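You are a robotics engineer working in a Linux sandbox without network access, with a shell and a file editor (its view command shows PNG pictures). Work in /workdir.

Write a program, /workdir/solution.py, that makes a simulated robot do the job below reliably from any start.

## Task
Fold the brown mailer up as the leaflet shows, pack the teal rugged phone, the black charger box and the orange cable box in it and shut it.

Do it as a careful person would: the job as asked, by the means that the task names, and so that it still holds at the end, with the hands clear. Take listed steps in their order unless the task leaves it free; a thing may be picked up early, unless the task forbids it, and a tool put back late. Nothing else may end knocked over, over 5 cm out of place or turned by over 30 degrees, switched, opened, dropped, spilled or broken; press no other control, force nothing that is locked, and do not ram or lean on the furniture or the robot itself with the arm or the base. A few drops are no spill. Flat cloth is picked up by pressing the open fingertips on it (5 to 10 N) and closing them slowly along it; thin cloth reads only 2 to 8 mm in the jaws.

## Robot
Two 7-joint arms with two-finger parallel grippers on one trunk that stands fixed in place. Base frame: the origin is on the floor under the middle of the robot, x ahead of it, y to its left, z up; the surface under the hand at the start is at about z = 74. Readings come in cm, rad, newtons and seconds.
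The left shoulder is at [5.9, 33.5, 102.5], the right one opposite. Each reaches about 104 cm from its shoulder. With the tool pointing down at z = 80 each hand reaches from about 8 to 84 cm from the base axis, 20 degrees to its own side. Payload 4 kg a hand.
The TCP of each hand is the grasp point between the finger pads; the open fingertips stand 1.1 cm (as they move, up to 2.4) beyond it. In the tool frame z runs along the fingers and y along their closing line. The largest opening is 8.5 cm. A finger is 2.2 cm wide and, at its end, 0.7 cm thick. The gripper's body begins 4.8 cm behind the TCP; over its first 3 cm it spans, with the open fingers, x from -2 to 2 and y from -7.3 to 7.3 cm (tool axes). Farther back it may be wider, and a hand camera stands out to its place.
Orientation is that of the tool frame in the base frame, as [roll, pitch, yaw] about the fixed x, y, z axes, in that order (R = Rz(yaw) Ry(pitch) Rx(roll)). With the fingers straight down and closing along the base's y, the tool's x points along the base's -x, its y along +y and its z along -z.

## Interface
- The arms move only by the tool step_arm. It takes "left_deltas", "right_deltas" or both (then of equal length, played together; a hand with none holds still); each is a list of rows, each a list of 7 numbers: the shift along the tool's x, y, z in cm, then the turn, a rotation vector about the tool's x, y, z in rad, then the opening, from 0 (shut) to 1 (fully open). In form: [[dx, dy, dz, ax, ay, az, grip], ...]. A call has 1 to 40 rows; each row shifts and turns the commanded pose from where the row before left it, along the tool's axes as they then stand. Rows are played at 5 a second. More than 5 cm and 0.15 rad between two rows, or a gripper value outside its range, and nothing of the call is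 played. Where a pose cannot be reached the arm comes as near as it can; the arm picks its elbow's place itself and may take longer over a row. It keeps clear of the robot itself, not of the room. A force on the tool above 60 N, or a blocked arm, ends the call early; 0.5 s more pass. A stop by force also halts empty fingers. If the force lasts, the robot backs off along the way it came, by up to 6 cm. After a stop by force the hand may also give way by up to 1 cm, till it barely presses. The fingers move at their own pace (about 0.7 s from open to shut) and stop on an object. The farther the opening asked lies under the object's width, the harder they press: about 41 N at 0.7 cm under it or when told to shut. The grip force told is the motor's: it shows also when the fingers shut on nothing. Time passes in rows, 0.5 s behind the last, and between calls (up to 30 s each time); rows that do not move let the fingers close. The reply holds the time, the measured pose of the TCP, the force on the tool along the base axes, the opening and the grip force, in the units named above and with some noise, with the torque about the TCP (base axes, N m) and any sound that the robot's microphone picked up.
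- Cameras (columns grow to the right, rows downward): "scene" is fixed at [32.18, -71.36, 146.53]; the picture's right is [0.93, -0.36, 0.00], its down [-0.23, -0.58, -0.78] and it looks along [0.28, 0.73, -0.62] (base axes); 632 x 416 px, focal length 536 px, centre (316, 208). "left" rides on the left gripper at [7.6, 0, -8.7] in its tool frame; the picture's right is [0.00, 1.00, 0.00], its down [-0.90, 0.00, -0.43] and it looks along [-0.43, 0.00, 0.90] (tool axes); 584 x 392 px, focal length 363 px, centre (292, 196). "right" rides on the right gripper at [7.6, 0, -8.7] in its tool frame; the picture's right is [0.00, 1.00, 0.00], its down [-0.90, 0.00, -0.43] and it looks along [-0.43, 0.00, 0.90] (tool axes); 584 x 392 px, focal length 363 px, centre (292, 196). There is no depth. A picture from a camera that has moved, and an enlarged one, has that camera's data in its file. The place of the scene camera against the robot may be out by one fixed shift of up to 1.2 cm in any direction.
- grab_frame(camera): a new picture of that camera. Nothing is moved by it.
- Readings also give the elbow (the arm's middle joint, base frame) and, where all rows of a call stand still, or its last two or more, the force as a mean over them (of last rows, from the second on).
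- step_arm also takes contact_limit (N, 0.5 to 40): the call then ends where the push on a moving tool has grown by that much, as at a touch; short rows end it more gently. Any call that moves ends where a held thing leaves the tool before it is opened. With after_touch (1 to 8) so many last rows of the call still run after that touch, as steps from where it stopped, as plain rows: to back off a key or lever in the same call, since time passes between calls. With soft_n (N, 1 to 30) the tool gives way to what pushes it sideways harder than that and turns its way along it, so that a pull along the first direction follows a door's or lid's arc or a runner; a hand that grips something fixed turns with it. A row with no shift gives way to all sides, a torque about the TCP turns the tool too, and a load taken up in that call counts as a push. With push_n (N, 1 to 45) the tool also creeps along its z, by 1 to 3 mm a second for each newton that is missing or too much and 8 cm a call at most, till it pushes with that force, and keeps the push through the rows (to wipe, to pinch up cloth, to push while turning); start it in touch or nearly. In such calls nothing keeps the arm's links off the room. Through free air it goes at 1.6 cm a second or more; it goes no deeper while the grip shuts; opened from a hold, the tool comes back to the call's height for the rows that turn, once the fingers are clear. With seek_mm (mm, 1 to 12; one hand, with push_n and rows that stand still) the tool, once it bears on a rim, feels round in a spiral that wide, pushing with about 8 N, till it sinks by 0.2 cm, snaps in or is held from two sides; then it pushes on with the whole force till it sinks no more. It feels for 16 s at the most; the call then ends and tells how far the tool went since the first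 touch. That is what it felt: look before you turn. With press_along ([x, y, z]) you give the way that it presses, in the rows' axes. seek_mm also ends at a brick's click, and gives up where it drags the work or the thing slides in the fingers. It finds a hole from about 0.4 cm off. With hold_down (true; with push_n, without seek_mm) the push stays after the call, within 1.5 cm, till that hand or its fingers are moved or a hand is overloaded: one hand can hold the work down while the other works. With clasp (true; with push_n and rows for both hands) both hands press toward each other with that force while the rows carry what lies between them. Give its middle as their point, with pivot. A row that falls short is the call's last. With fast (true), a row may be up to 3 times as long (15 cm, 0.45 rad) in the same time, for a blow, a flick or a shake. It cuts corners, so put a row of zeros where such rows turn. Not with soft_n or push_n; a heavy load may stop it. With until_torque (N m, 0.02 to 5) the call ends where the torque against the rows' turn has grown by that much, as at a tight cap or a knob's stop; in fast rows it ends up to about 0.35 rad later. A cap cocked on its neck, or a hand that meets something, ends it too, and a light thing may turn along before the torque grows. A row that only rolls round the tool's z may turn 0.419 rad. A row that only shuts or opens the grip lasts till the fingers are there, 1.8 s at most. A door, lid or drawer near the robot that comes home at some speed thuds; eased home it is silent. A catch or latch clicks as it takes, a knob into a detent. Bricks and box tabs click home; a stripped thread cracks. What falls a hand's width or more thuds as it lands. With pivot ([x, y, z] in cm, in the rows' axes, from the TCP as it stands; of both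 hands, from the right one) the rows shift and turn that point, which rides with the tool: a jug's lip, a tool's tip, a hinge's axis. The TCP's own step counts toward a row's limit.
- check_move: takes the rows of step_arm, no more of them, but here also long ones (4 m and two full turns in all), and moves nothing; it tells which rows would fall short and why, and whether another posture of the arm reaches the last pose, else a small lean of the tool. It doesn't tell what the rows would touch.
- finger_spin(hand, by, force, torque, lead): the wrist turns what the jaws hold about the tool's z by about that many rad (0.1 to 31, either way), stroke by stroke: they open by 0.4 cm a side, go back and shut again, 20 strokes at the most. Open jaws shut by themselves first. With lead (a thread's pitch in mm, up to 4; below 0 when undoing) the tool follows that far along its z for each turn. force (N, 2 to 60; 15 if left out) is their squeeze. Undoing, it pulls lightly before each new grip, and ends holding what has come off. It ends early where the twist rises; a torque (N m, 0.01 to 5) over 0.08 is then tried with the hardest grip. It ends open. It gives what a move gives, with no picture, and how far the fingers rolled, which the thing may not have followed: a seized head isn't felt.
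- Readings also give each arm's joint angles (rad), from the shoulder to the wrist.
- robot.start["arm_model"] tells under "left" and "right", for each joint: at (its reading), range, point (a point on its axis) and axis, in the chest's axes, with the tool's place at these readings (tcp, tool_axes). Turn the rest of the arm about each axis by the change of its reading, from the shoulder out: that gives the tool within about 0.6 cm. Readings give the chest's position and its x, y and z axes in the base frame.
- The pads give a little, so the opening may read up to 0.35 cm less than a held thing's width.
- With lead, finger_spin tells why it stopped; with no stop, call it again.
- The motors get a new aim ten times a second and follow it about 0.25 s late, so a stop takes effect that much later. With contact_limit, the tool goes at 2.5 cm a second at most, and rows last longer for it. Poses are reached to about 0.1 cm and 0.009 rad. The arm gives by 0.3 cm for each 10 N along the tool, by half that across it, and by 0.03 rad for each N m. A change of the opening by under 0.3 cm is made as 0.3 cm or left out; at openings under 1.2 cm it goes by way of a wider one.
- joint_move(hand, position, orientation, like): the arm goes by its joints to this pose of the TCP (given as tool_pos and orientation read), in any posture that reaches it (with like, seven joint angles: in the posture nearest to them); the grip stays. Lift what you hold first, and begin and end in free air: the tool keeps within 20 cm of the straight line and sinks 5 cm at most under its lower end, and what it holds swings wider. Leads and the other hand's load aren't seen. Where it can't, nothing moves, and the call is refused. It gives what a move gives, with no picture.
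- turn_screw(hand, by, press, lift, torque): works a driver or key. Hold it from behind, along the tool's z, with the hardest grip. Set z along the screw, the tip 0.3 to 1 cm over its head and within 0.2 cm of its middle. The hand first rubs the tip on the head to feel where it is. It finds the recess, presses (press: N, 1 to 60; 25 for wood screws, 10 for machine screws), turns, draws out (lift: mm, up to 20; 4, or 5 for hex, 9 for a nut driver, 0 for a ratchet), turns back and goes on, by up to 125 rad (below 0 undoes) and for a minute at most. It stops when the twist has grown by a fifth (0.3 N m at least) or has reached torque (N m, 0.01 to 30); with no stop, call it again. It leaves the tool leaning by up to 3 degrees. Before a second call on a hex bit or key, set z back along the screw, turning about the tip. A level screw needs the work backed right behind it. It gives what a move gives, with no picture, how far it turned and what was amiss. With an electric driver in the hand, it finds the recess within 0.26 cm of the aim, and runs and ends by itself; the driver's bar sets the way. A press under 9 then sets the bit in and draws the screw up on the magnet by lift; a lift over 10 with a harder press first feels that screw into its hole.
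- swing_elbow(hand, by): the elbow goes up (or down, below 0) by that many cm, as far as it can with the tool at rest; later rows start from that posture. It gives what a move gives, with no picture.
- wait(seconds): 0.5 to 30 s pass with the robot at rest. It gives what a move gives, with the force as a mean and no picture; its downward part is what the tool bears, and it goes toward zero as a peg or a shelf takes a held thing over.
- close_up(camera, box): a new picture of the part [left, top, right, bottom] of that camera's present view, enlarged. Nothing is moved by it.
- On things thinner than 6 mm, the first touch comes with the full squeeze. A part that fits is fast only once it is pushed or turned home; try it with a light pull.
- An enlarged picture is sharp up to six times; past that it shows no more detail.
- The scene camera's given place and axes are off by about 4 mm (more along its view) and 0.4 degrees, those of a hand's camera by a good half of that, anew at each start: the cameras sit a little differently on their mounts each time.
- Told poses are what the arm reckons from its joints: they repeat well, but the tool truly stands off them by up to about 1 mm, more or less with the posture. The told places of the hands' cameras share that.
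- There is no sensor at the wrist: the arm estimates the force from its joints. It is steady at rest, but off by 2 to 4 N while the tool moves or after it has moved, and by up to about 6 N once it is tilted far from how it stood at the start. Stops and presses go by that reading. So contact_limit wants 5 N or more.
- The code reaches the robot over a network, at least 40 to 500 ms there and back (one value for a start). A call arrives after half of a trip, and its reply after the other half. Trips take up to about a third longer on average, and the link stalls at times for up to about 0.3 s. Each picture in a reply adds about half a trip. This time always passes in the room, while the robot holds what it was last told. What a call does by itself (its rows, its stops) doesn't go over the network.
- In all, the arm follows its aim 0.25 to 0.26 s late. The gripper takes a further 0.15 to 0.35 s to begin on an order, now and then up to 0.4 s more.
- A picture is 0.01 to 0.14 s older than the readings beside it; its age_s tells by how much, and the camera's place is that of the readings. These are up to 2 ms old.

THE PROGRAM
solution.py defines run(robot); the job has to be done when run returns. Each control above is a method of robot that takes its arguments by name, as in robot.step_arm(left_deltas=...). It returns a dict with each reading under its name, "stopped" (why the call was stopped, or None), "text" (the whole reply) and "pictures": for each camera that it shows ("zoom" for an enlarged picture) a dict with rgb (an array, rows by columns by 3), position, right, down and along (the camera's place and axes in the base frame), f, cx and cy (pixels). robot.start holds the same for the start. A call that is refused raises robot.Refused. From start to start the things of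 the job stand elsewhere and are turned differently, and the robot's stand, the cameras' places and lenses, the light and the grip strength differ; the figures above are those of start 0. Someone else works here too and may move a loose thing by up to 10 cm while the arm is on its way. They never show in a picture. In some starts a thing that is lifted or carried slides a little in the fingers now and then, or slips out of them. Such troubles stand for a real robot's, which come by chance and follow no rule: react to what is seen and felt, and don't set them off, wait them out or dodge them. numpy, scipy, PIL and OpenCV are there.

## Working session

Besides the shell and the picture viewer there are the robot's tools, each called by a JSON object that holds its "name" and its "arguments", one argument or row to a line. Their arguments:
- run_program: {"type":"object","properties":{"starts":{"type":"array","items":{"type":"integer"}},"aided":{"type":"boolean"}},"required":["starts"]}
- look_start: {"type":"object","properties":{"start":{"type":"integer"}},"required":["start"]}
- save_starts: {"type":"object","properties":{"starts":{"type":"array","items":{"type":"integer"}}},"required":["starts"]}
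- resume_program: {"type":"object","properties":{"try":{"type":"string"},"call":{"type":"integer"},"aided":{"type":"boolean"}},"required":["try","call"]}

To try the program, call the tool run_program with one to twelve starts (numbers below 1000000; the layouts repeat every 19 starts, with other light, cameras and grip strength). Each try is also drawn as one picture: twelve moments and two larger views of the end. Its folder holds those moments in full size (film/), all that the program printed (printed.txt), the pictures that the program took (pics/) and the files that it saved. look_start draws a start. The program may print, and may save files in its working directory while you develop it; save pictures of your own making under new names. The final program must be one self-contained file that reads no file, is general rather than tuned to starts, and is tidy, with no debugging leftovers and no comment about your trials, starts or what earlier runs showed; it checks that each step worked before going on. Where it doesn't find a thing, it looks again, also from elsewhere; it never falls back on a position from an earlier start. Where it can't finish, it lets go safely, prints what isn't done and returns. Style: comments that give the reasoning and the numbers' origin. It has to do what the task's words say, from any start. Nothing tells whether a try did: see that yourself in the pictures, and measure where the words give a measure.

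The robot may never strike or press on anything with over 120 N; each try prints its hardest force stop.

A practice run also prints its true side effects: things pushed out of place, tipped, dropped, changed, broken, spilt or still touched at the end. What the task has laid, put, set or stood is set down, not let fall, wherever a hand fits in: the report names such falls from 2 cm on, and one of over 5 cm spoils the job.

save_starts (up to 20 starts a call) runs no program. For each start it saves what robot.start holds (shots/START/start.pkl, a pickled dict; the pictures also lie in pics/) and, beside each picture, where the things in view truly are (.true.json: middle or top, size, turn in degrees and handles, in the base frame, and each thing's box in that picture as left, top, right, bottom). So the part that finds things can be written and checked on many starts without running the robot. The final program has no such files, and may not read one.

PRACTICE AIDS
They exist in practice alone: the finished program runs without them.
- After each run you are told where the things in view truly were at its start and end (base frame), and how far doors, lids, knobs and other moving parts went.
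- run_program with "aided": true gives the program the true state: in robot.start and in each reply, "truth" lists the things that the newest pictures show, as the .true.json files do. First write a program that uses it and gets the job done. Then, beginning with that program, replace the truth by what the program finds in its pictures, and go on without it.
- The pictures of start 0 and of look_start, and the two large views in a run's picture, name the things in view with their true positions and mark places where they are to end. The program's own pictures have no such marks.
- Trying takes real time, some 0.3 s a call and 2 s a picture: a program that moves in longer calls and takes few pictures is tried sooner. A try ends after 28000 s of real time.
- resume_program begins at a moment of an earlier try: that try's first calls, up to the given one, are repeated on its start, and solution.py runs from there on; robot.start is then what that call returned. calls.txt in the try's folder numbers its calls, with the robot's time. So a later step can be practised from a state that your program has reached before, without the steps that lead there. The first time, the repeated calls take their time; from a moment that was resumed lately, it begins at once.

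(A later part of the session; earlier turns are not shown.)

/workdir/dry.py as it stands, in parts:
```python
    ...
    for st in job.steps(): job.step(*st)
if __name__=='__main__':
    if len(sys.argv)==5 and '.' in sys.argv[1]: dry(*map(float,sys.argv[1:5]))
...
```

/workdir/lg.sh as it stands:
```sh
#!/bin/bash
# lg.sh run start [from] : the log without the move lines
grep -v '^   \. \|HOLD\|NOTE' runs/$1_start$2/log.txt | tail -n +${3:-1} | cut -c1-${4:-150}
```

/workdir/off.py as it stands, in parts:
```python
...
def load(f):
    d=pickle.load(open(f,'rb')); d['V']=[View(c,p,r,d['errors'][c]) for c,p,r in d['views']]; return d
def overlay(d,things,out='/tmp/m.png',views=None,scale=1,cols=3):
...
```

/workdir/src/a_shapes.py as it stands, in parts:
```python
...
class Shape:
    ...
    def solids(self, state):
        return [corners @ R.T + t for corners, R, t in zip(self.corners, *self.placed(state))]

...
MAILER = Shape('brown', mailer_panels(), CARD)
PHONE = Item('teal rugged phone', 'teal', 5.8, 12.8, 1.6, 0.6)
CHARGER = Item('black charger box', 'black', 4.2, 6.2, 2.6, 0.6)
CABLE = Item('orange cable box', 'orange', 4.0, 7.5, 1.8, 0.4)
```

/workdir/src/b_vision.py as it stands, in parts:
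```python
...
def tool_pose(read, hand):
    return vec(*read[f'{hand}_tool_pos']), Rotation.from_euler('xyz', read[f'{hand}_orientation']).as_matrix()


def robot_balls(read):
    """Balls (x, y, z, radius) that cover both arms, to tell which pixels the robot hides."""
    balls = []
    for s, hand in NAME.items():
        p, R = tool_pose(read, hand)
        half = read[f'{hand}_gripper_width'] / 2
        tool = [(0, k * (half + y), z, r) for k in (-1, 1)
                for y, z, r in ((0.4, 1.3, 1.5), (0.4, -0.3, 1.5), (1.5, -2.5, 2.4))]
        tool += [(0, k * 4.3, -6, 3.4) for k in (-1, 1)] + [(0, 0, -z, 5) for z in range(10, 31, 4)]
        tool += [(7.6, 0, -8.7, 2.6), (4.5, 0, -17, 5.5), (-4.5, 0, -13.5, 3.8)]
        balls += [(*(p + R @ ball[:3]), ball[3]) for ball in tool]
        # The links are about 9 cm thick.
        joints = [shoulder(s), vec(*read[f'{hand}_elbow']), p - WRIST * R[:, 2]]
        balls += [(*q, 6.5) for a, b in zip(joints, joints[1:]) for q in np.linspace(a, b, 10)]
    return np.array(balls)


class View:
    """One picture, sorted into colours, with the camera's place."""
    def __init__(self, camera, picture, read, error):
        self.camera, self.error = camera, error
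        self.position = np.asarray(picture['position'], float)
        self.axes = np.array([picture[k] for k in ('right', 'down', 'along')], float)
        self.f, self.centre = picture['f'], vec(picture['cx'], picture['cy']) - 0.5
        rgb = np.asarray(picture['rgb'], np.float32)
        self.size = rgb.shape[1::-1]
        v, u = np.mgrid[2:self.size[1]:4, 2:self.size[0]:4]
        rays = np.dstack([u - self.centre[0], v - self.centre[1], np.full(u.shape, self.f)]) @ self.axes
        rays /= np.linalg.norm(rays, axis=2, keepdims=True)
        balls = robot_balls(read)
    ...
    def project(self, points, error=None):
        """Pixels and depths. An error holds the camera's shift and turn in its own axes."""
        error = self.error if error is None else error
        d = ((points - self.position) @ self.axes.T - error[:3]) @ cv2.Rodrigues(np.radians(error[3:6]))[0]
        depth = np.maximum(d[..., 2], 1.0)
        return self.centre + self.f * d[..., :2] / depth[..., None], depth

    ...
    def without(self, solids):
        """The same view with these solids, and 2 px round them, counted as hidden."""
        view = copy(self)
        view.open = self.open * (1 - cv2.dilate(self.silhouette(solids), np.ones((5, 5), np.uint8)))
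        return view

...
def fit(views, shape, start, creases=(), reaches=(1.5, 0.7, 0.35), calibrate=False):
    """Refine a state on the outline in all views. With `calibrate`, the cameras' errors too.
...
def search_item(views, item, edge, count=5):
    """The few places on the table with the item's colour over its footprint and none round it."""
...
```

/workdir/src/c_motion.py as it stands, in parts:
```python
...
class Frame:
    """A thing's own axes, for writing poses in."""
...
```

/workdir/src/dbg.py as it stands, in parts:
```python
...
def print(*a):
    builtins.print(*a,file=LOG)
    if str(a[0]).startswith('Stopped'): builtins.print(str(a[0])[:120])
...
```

```bash
cd /workdir && for s in 3 12 10 5 2 1; do echo == $s; ./lg.sh 038 $s | awk '/survey/{p=1} p' | grep -v heard | awk '{ if ($0 ~ /^#/) { if ($0 ~ /=/ || n<4) print; n++ } else print }' | sed 's/ err [^a-z]*/ /' | cut -c1-110 | head -$([ $s = 12 ] && echo 30 || echo 7); done; ls runs/038_start2/pics | tail -3;  ls runs/038_start5/pics | tail -12
```

```text
== 3
#13 t34 survey (32.2 -7.1 -76) 
#29 t63 look (34.8 -1.9 -85) q0.99
#45 t90 look (35.9 -0.5 -88) q0.98
#51 t97 look (35.9 -0.5 -88) q0.99
#64 t136 look (36.3 -0.6 -86) front=88/88 lfe=-13/-16 rfe=-13/-36 q0.97
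#86 t191 look (36.2 -0.7 -86) back=83/83 lbe=-13/-13 rfe=-13/-16 rbe=5/4 q0.85
#118 t246 look (45.2 0.0 -89) back=80 q0.91
== 12
#13 t43 survey (60.0 -0.2 133) 
#29 t82 look (56.1 4.6 -182) q0.98
#45 t120 look (55.7 6.1 -144) q0.99
#61 t158 look (48.4 3.2 -106) q0.98
#112 t271 look (47.6 0.3 -93) lfe=-13/0 rfe=-13/0 q0.89
#125 t312 look (47.9 0.2 -92) front=88/87 lfe=-13/-12 rfe=-13/-28 q0.93
#147 t372 look (47.7 0.1 -91) back=83/83 lbe=-13/-13 rfe=-13/-12 rbe=5/5 q0.88
#166 t412 look (47.9 0.1 -92) front=71/70 back=70/70 rfe=90/91 rbe=90/89 q0.91
#189 t464 look (48.2 -0.2 -91) front=88/87 back=89/88 lfe=90/91 lbe=90/89 q0.91
#212 t527 look (48.3 -0.0 -91) lo=90/90 lt=90/81 li=90/98 q0.90
#243 t607 look (48.5 -0.1 -91) ro=90/90 rt=90/81 ri=90/98 q0.94
#328 t792 look (49.6 -0.4 -91) back=89/91 lid=3/-0 rw=91/90 q0.87
#344 t828 look (50.5 -0.2 -91) lw=89/88 q0.82
#350 t838 look (50.6 -0.1 -92) front=89/90 q0.87
#361 t864 look (50.6 -0.3 -93) flap=35/35 lw=92/88 q0.91
#381 t912 look (50.6 -0.5 -92) lid=91 flap=90 q0.81
== 10
#13 t43 survey (52.6 14.4 150) 
#29 t80 look (49.7 12.5 -165) q0.99
#45 t116 look (47.4 9.5 -114) q0.97
#61 t149 look (47.1 7.0 -101) q0.99
#96 t229 look (47.4 6.3 -95) lfe=-13/0 rfe=-13/0 q0.89
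#109 t269 look (47.7 6.2 -94) front=87/87 lfe=-13/-12 rfe=-13/-28 q0.93
#131 t328 look (47.8 6.3 -94) back=84/84 lbe=-13/-13 rfe=-13/-12 rbe=5/4 q0.87
== 5
#13 t41 survey (56.7 -3.9 -18) 
#29 t76 look (53.2 -3.4 -67) q0.98
#45 t106 look (52.2 -1.1 -80) q0.98
#61 t134 look (51.9 -0.4 -85) q0.99
#80 t182 look (52.5 -0.5 -84) lfe=-13/0 rfe=-13/0 q0.89
#93 t221 look (52.7 -0.6 -84) front=87/87 lfe=-13/-14 rfe=-13/-32 q0.98
laying the blank square: the left hand fell short
== 2
#13 t39 survey (35.6 -2.3 -93) 
#29 t66 look (39.4 -0.8 -91) q0.97
#45 t91 look (40.7 -0.3 -91) q0.96
#51 t98 look (40.6 -0.4 -91) q0.95
#64 t134 look (41.1 -0.6 -89) front=88/86 lfe=-13/-12 rfe=-13/-28 q0.93
#86 t186 look (41.1 -0.8 -88) back=85/85 lbe=-13/-14 rfe=-13/-12 rbe=5/4 q0.88
#102 t211 look (46.1 2.6 -89) back=81 q0.90
== 1
#13 t33 survey (49.4 -5.7 -113) 
#29 t64 look (51.2 -2.3 -101) q0.97
#45 t93 look (51.5 -1.0 -96) q0.98
#51 t100 look (51.5 -1.0 -96) q0.97
#64 t139 look (52.1 -1.2 -95) lfe=-13/0 rfe=-13/0 q0.88
#90 t214 look (52.7 -1.3 -93) front=86/86 lfe=-13/-12 rfe=-13/-28 q0.95
folding up the back wall: the left hand fell short
361_right.png
362_zoom.json
362_zoom.png
368_left.json
368_left.png
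372_right.json
372_right.png
376_right.json
376_right.png
382_left.json
382_left.png
383_right.json
383_right.png
384_zoom.json
384_zoom.png
```

```bash
cd /workdir && mv_() { awk -v a=$3 -v b=$4 '$1=="." && $2>=a && $2<=b' runs/$1_start$2/log.txt | cut -c6-150 | sed 's/mv<//; s/stopped in r/STOP/; s/\.\([] ]\)/\1/g; s/  */ /g'; }; declare -f mv_ > mvf.sh; echo slide; mv_ 038 0 15 20; echo first; mv_ 038 0 47 58 | sed 's/L\[[^w]*w0.00//';  echo second; mv_ 038 0 65 69| sed 's/L\[[^w]*w0.00//'; echo s12; mv_ 038 12 100 104| sed 's/L\[[^w]*w0.00//'; mv_ 038 12 113 117| sed 's/L\[[^w]*w0.00//'; echo back; mv_ 038 0 78 96
```

```text
slide
15 t45 slide_to L[-19.5 0 1.4] F[-1 1 -0] w0.00 
16 t47 lower L[-19.5 0.1 0.4] F[-1 0 1] w0.00 STOP
17 t50 slide_to R[19.3 0.1 6 ] F[-0 -0 1] w0.00 
18 t51 slide_to R[19.6 -0 1.5] F[ 0 -0 0] w0.00 
19 t53 lower R[19.5 -0.1 0.5] F[ 1 -1 2] w0.00 STOP
20 t56 slide_to<square_up L[-19.3 -2.9 0.4] F[-1 2 6] w0.00 R[17.7 9.3 0.4] F[ 3 -6 11] w0.00 
first
47 t99 pin  
48 t100 lower  STOP
49 t102 press<pin  
52 t109 lift_edge  R[ 3 -10.6 9.5] F[ 1 -0 0] w5.12 
53 t111 lift_edge  R[ 3.1 -10.2 0.9] F[ 3 -1 0] w5.12 
54 t112 lower  R[ 3.1 -10.2 0.4] F[ 2 -1 -0] w5.12 STOP
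55 t114 lift_edge  R[ 3.1 -9.1 0.3] F[ 4 -13 3] w5.28 
56 t116 lift_edge  R[ 3 -7 4.2] F[ 1 -2 -1] w5.12 
57 t124 fold_front_wall  R[7.6 1.1 2.5] F[-1 -1 1] w5.12 
58 t127 fold_front_wall  R[7.6 1.1 2.5] F[-1 -1 1] w5.12 
second
65 t146 lift_edge  R[ 2.9 -10.2 9.3] F[ 2 -1 -1] w5.12 
66 t147 lift_edge  R[ 3 -10.3 0.9] F[ 0 -1 0] w5.12 
67 t149 lower  R[ 3 -10.2 0.4] F[ 2 -0 -0] w5.12 STOP
68 t150 lift_edge  R[ 3 -9.3 0.3] F[ 2 -11 4] w5.28 
69 t152 lift_edge  R[ 3.1 -7.6 4.1] F[ 4 -10 -1] w5.24 
s12
100 t239 lift_edge  R[ 3 -10.5 9.4] F[ 1 1 -1] w5.13 
101 t240 lift_edge  R[ 3 -10.2 0.9] F[-1 1 0] w5.13 
102 t242 lower  R[ 3 -10.1 0.4] F[-1 1 -0] w5.13 STOP
103 t243 lift_edge  R[ 3.1 -9.2 0.3] F[ 2 -12 4] w5.28 
104 t246 lift_edge  R[ 3 -7.2 4.3] F[ 0 -0 -1] w5.13 
113 t280 lift_edge  R[ 2.9 -10.2 9.4] F[0 0 0] w5.13 
114 t282 lift_edge  R[ 3 -10.3 0.8] F[ 1 0 -1] w5.13 
115 t284 lower  R[ 3 -10.3 0.3] F[ 0 1 -1] w5.13 STOP
116 t285 lift_edge  R[ 3 -9.2 0.3] F[ 0 -12 4] w5.28 
117 t288 lift_edge  R[ 3.2 -7.8 4.1] F[ 3 -9 0] w5.24 
back
78 t179 lift_edge L[-2 3.1 0.6] F[-2 -1 31] w0.00 R[13.1 8.6 9.2] F[ 2 -0 -1] w5.12 
79 t180 lift_edge L[-2 3.1 0.6] F[-3 -1 31] w0.00 R[13 8.5 0.9] F[ 0 -0 2] w5.12 
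80 t182 lower L[-2 3.1 0.6] F[-2 -1 30] w0.00 R[13 8.5 0.3] F[1 1 2] w5.12 STOP
81 t184 lift_edge L[-2 3.1 0.6] F[-3 -1 30] w0.00 R[12.3 8.6 0.3] F[14 -4 5] w5.33 
82 t186 lift_edge L[-2 3.1 0.6] F[-3 -1 30] w0.00 R[10.9 8.6 3.9] F[11 -4 6] w5.28 
83 t189 fold_back_wall L[-2 3.1 0.6] F[-3 -1 31] w0.00 R[9.6 8.9 3 ] F[-1 0 2] w1.68 
84 t191 fold_back_wall L[-2 3.1 0.6] F[-3 -1 31] w0.00 R[10.2 9 2.9] F[-2 3 3] w0.29 
85 t192 grip L[-2 3.1 0.6] F[-3 -1 31] w0.00 R[10.2 9 2.9] F[-2 3 3] w0.29 
86 t195 unpin L[-19.5 0.4 14.6] F[ 0 0 -1] w0.00 
87 t196 grip L[-19.5 0.4 14.5] F[ 0 0 -1] w1.00 
88 t198 clear_hands L[-22 0.5 21 ] F[-1 0 -2] w1.00 
89 t199 clear_hands L[-30 0.4 22 ] F[ 0 -1 -1] w1.00 
90 t200 jump<park L[-28.8 -2 23.9] F[-0 1 -1] w1.00 
91 t202 grip L[-29.4 -2 25 ] F[-0 1 -1] w8.47 
92 t205 grip R[10.3 8.9 3 ] F[-1 -0 0] w1.27 
93 t206 clear_hands R[11.8 11.6 9 ] F[-1 -0 -1] w1.27 
94 t209 clear_hands R[19.9 11.6 22 ] F[-1 -0 0] w1.27 
95 t214 jump<park R[28.7 2 23.8] F[-0 -0 1] w1.27 
96 t216 grip R[29.4 2 25 ] F[-1 -0 0] w8.52 
```

```bash
cd /workdir && . ./mvf.sh; echo s4; mv_ 038 4 122 137; grep HOLD runs/038_start4/log.txt | sed -n 3,6p; echo s0; mv_ 038 0 156 190 | cut -c1-130;  grep HOLD runs/038_start0/log.txt | sed -n 4,7p
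```

```text
s4
122 t278 pin R[ 6.5 -0.9 10.7] F[ 1 -2 -4] w0.00 
123 t280 pin R[ 3 -1 1.2] F[-1 -0 -1] w0.00 
124 t281 lower R[ 3 -1.1 0.7] F[-1 -1 0] w0.00 STOP
125 t282 press<pin R[ 3 -1.1 0.6] F[ 5 -8 28] w0.00 
128 t286 fold_ears L[-19.1 5.9 9 ] F[ 0 -2 -2] w0.00 R[ 2.8 -1.1 0.6] F[ 6 -9 32] w0.00 
129 t292 fold_ears L[-6.2 5 2.9] F[-2 -0 -0] w0.00 R[ 3.1 -0.4 0.6] F[ 8 -3 30] w0.00 
131 t293 fold_ears L[-12.2 0.2 7.4] F[-3 -1 0] w0.00 R[ 3.1 -0.4 0.6] F[ 9 -4 32] w0.00 
132 t296 fold_ears L[-19 -6 9] F[ 0 -0 -1] w0.00 R[ 3.1 -0.4 0.6] F[ 9 -4 32] w0.00 
133 t301 fold_ears L[-6.8 -4.8 3.2] F[-1 2 -3] w0.00 R[ 3.4 -0.6 0.7] F[13 -5 31] w0.00 
135 t303 fold_ears L[-10.1 -1.7 9.2] F[-1 -2 -1] w0.00 R[ 3.4 -0.6 0.7] F[12 -5 31] w0.00 
136 t309 erect_walls L[-19 8.4 12.9] F[1 2 1] w0.00 R[ 3.3 -0.5 0.6] F[12 -4 31] w0.00 
137 t310 fold_ears L[-21.9 -0 15.9] F[-0 1 -1] w0.00 R[ 3.3 -0.5 0.6] F[11 -4 31] w0.00 
   HOLD front=85 back=148 lbe=-28 ro=3 rfe=-12 rbe=-29
   HOLD front=85 back=69 lfe=-12 lbe=-12 rfe=-12 rbe=157
   HOLD front=68 back=69 lfe=-12 lbe=-12 rfe=162 rbe=87
   HOLD front=71 back=86 lfe=-12 lbe=10 rfe=90 rbe=87
s0
156 t328 fold_ears L[-18.9 6 9 ] F[-1 0 -1] w0.00 R[ 3 -1.1 0.6] F[ 7 -9 32] w0.00 
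157 t334 fold_ears L[-6.2 4.9 3 ] F[-1 -0 -1] w0.00 R[ 3 -1.1 0.6] F[ 6 -8 32] w0.00 
159 t336 fold_ears L[-12.1 0.1 7.5] F[-0 0 -0] w0.00 R[ 3 -1.1 0.6] F[ 6 -8 32] w0.00 
160 t338 fold_ears L[-18.9 -6.1 8.9] F[ 0 -1 -1] w0.00 R[ 3 -1.1 0.6] F[ 5 -8 31] w0.00 
161 t344 fold_ears L[-6.8 -4.8 3.2] F[-0 -0 1] w0.00 R[ 3.4 -0.5 0.6] F[ 9 -3 32] w0.00 
163 t346 fold_ears L[-10.1 -1.6 9.2] F[ 1 1 -1] w0.00 R[ 3.4 -0.5 0.6] F[ 9 -3 32] w0.00 
164 t352 erect_walls L[-19.1 8.6 13 ] F[ 0 -1 0] w0.00 R[ 3.4 -0.5 0.6] F[ 8 -3 32] w0.00 
165 t354 fold_ears L[-21.9 0 16 ] F[ 0 1 -1] w0.00 R[ 3.3 -0.5 0.6] F[ 8 -3 32] w0.00 
166 t356 jump<park L[-28.9 0.3 23.8] F[ 1 -0 -1] w0.00 R[ 3.3 -0.5 0.6] F[ 9 -3 32] w0.00 
167 t358 grip L[-29.4 0.4 25 ] F[ 0 -0 -1] w8.47 R[ 3.3 -0.5 0.6] F[ 8 -3 32] w0.00 
170 t367 lift_edge L[-21.3 -0 10 ] F[ 0 -1 -0] w5.08 R[ 2.6 -1.2 0.6] F[ 8 -3 32] w0.00 
171 t368 lift_edge L[-21 -0 9.3] F[ 1 -1 0] w5.08 R[ 2.6 -1.2 0.6] F[ 8 -3 32] w0.00 
172 t369 lift_edge L[-20.8 0 0.9] F[-0 -0 1] w5.08 R[ 2.6 -1.2 0.6] F[ 8 -3 32] w0.00 
173 t371 lower L[-20.9 0 0.3] F[-0 0 0] w5.08 R[ 2.6 -1.2 0.6] F[ 8 -3 32] w0.00 STOP
174 t372 lift_edge L[-20.3 0 0.3] F[-13 -1 3] w5.28 R[ 2.6 -1.2 0.6] F[ 8 -3 32] w0.00 
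175 t374 lift_edge L[-18.7 0 4.5] F[-11 -3 7] w5.24 R[ 2.6 -1.2 0.6] F[ 8 -3 31] w0.00 
176 t378 fold_side_wall L[-19.5 0 13.3] F[-1 0 -0] w5.08 R[ 2.6 -1.2 0.6] F[ 8 -3 32] w0.00 
177 t382 fold_side_wall L[-9.5 -0.3 0.6] F[ 2 0 -1] w6.19 R[ 2.6 -1.2 0.6] F[ 7 -3 32] w0.00 
178 t383 fold_side_wall L[-9.5 -0.3 0.6] F[ 2 -2 -1] w4.32 R[ 2.5 -1.2 0.6] F[ 7 -2 31] w0.00 
179 t385 fold_side_wall L[-9.6 -0.4 0.7] F[ 2 0 -1] w3.04 R[ 2.5 -1.2 0.6] F[ 7 -2 31] w0.00 
180 t386 fold_side_wall L[-9.5 -0.4 0.6] F[ 2 -0 -1] w2.16 R[ 2.5 -1.2 0.6] F[ 7 -2 31] w0.00 
181 t388 fold_side_wall L[-9.5 -0.4 0.7] F[ 1 0 -1] w1.48 R[ 2.5 -1.2 0.6] F[ 7 -2 31] w0.00 
182 t390 fold_side_wall L[-9.6 -0.4 0.6] F[-0 -2 -0] w0.92 R[ 2.5 -1.2 0.6] F[ 6 -2 31] w0.00 
183 t391 fold_side_wall L[-9.6 -0.3 0.6] F[ 1 -0 -0] w2.59 R[ 2.5 -1.2 0.6] F[ 7 -2 31] w0.00 
184 t392 fold_side_wall L[-9.6 -0.4 12 ] F[ 1 -1 -1] w2.59 R[ 2.5 -1.2 0.6] F[ 7 -2 31] w0.00 
185 t394 fold_side_wall L[-9.5 -0.4 7.6] F[-0 -1 -1] w0.00 R[ 2.5 -1.2 0.6] F[ 7 -2 31] w0.00 
186 t396 lower L[-9.4 -0.5 6.9] F[-1 -1 0] w0.00 R[ 2.5 -1.2 0.6] F[ 7 -2 31] w0.00 STOP
187 t397 press<fold_side_wall L[-9.2 -0.5 6.7] F[-0 -2 12] w0.00 R[ 2.5 -1.2 0.6] F[ 7 -2 30] w0.00 
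188 t398 press<fold_side_wall L[-9.1 -0.5 6.7] F[ 1 -3 19] w0.00 R[ 2.5 -1.2 0.6] F[ 6 -1 30] w0.00 
189 t400 press<fold_side_wall L[-8.8 -0.5 6.6] F[ 2 -5 29] w0.00 R[ 2.5 -1.2 0.6] F[ 6 -1 32] w0.00 
190 t401 fold_side_wall L[-22.5 -5.1 14.5] F[ 0 0 -0] w0.00 R[ 2.4 -1.2 0.6] F[ 7 -2 33] w0.00 
   HOLD front=86 back=69 lfe=-17 lbe=-13 rfe=-17 rbe=158
   HOLD front=72 back=69 lfe=-17 lbe=-13 rfe=165 rbe=88
   HOLD front=73 back=69 lfe=-17 lbe=156 rfe=92 rbe=88
   HOLD front=63 back=70 lfe=161 lbe=87 rfe=92 rbe=87
```

```bash
cd /workdir && cat > /tmp/w.py <<'E'
exec(open('/workdir/off.py').read())
d=load(sorted(glob.glob('runs/038_start10/look*.pkl'))[-3]); print(d['tag'],len(d['V']))
d['V']=[v.without(MAILER.solids(d['state'])) for v in d['V']]
t=d['truth'][CHARGER.name]; st=dict(x=t['centre'][0],y=t['centre'][1],yaw=t['yaw'])
print([ (round(s['x']),round(s['y'])) for s in search_item(d['V'],CHARGER,d['edge'][0])], fit(d['V'],CHARGER,st)[1],[round(fit([v],CHARGER,st)[1],2) for v in d['V']])
im=overlay(d,[(CHARGER,st)],scale=.6,out=None)
import json
f=sorted(glob.glob('runs/038_start2/pics/*_right.png'))[-2]; g=sorted(glob.glob('runs/038_start5/pics/*_right.png'))[-2]
x=np.hstack([cv2.imread(f),cv2.imread(g)])[...,::-1]; x=cv2.resize(x,(im.shape[1],int(x.shape[0]*im.shape[1]/x.shape[1])))
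cv2.imwrite('/tmp/m.png',np.vstack([im,x])[...,::-1])
E
python3 /tmp/w.py
```

```text
item 6
[(68, -18), (28, -20), (29, 7), (86, -52), (28, 20)] 0.225 [np.float64(0.0), np.float64(0.22), np.float64(0.0), np.float64(0.0), np.float64(0.0), np.float64(0.0)]
```

View /tmp/m.png

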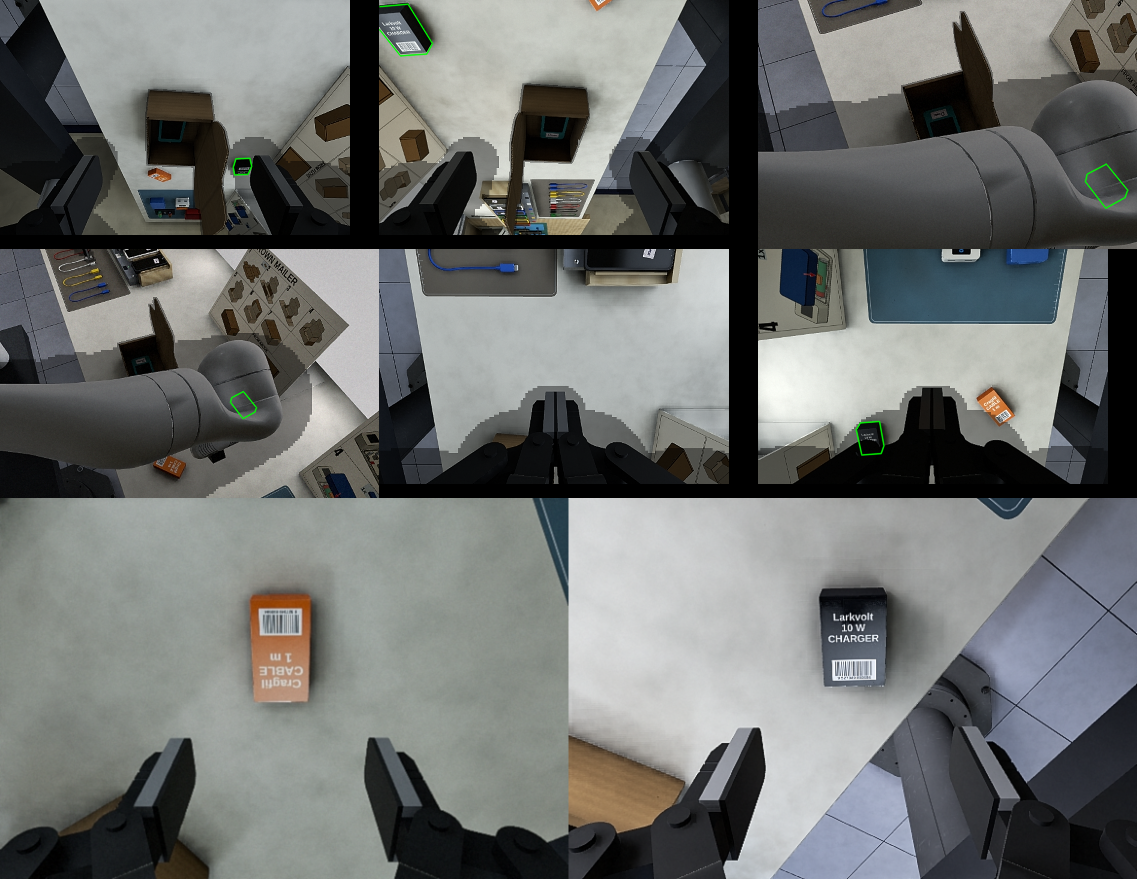

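```bash
cd /workdir && cat > hov.py <<'E'
"""hover views of items from runs"""
exec(open('/workdir/off.py').read())
import json,re,os
def hovers(pat='runs/03[7-9]_*'):
    for r in sorted(glob.glob(pat)):
        P=sorted(glob.glob(r+'/look*.pkl'))
        if not P: continue
        d=pickle.load(open(P[3 if len(P)>3 else 0],'rb')); seen=set()
        for f in sorted(glob.glob(r+'/pics/*t.json')):
            j=json.load(open(f))
            if 'position' not in j or not 92<j['position'][2]<101 or j['along'][2]>-.7: continue
            for it in(PHONE,CHARGER,CABLE):
                t=d['truth'].get(it.name)
                if t and np.hypot(*(np.array(j['position'][:2])-t['centre'][:2]))<12 and it not in seen:
                    seen.add(it); pic=dict(j,rgb=cv2.imread(f[:-4]+'png')[...,::-1].copy()); cam=f.split('_')[-1][:-5]
                    rd=dict(d['views'][0][2]); ax=np.array([j['right'],j['down'],j['along']]).T@np.array([[0,1,0],[-.9,0,-.43],[-.43,0,.9]]); U,_,Vt=np.linalg.svd(ax); ax=U@Vt
                    rd[cam+'_tool_pos']=np.array(j['position'])-ax@[7.6,0,-8.7]; rd[cam+'_orientation']=Rotation.from_matrix(ax).as_euler('xyz'); rd[cam+'_gripper_width']=it.width+2.5
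                    yield r[5:],it,View(cam,pic,rd,d['errors'][cam]),pic,dict(x=t['centre'][0],y=t['centre'][1],yaw=t['yaw']),d
if __name__=='__main__':
    T=[]
    for r,it,v,pic,st,d in hovers():
        s,q=fit([v],it,{**st,'x':st['x']+.7,'yaw':st['yaw']+3},reaches=(2.5,1.5,.7,.35)); 
        print(r,it.colour,'q%.2f'%q,np.round([s['x']-st['x'],s['y']-st['y'],s['yaw']-st['yaw']],1),end=' | ' if len(T)%2==0 else '\n')
        (u,w),dep=v.project(Frame(st).origin+Z); h=int(it.length*.62*v.f/dep); u=int(u); w=int(w)
        cut=lambda a:cv2.resize(np.ascontiguousarray(a[max(0,w-h):w+h,max(0,u-h):u+h]),(110,110),interpolation=cv2.INTER_AREA)
        T.append(np.vstack([cut(pic['rgb']),cut(np.uint8(255*np.dstack([v.colours[it.colour]]*3)))]))
    while len(T)%11: T.append(T[0]*0)
    cv2.imwrite('/tmp/m.png',np.vstack([np.hstack(T[i:i+11]) for i in range(0,len(T),11)])[...,::-1])
E
python3 hov.py
```

```text
037_start16 teal q0.98 [-0.1 -0.1  0.5] | 037_start16 orange q0.90 [-0.   0.1 -0.1]
037_start6 teal q1.00 [ 0.  -0.   0.6] | 037_start6 black q0.57 [-0.2 -0.1  0.6]
037_start6 orange q0.90 [ 0.  -0.  -0.3] | 038_start1 teal q0.95 [-0.1  0.2  0. ]
038_start1 black q0.53 [-0.1 -0.1 -0. ] | 038_start10 teal q0.93 [ 0.1  0.1 -0.2]
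038_start12 teal q1.00 [-0.2  0.1  0.2] | 038_start12 black q0.70 [ 0.1 -0.1  1. ]
038_start12 orange q0.90 [-0.   0.1 -0. ] | 038_start2 teal q1.00 [ 0.2 -0.2  0.3]
038_start2 black q0.85 [-0.1  0.1 -0.1] | 038_start2 orange q0.45 [-0.1  0.1  1.1]
038_start3 teal q0.90 [-0.1 -0.   0.5] | 038_start3 black q0.85 [-0.   0.1  0.4]
038_start3 orange q0.90 [ 0.1 -0.   0.3] | 038_start5 teal q1.00 [-0.1  0.   0.3]
038_start5 black q0.47 [-0.1 -0.1  0.6] | 
```

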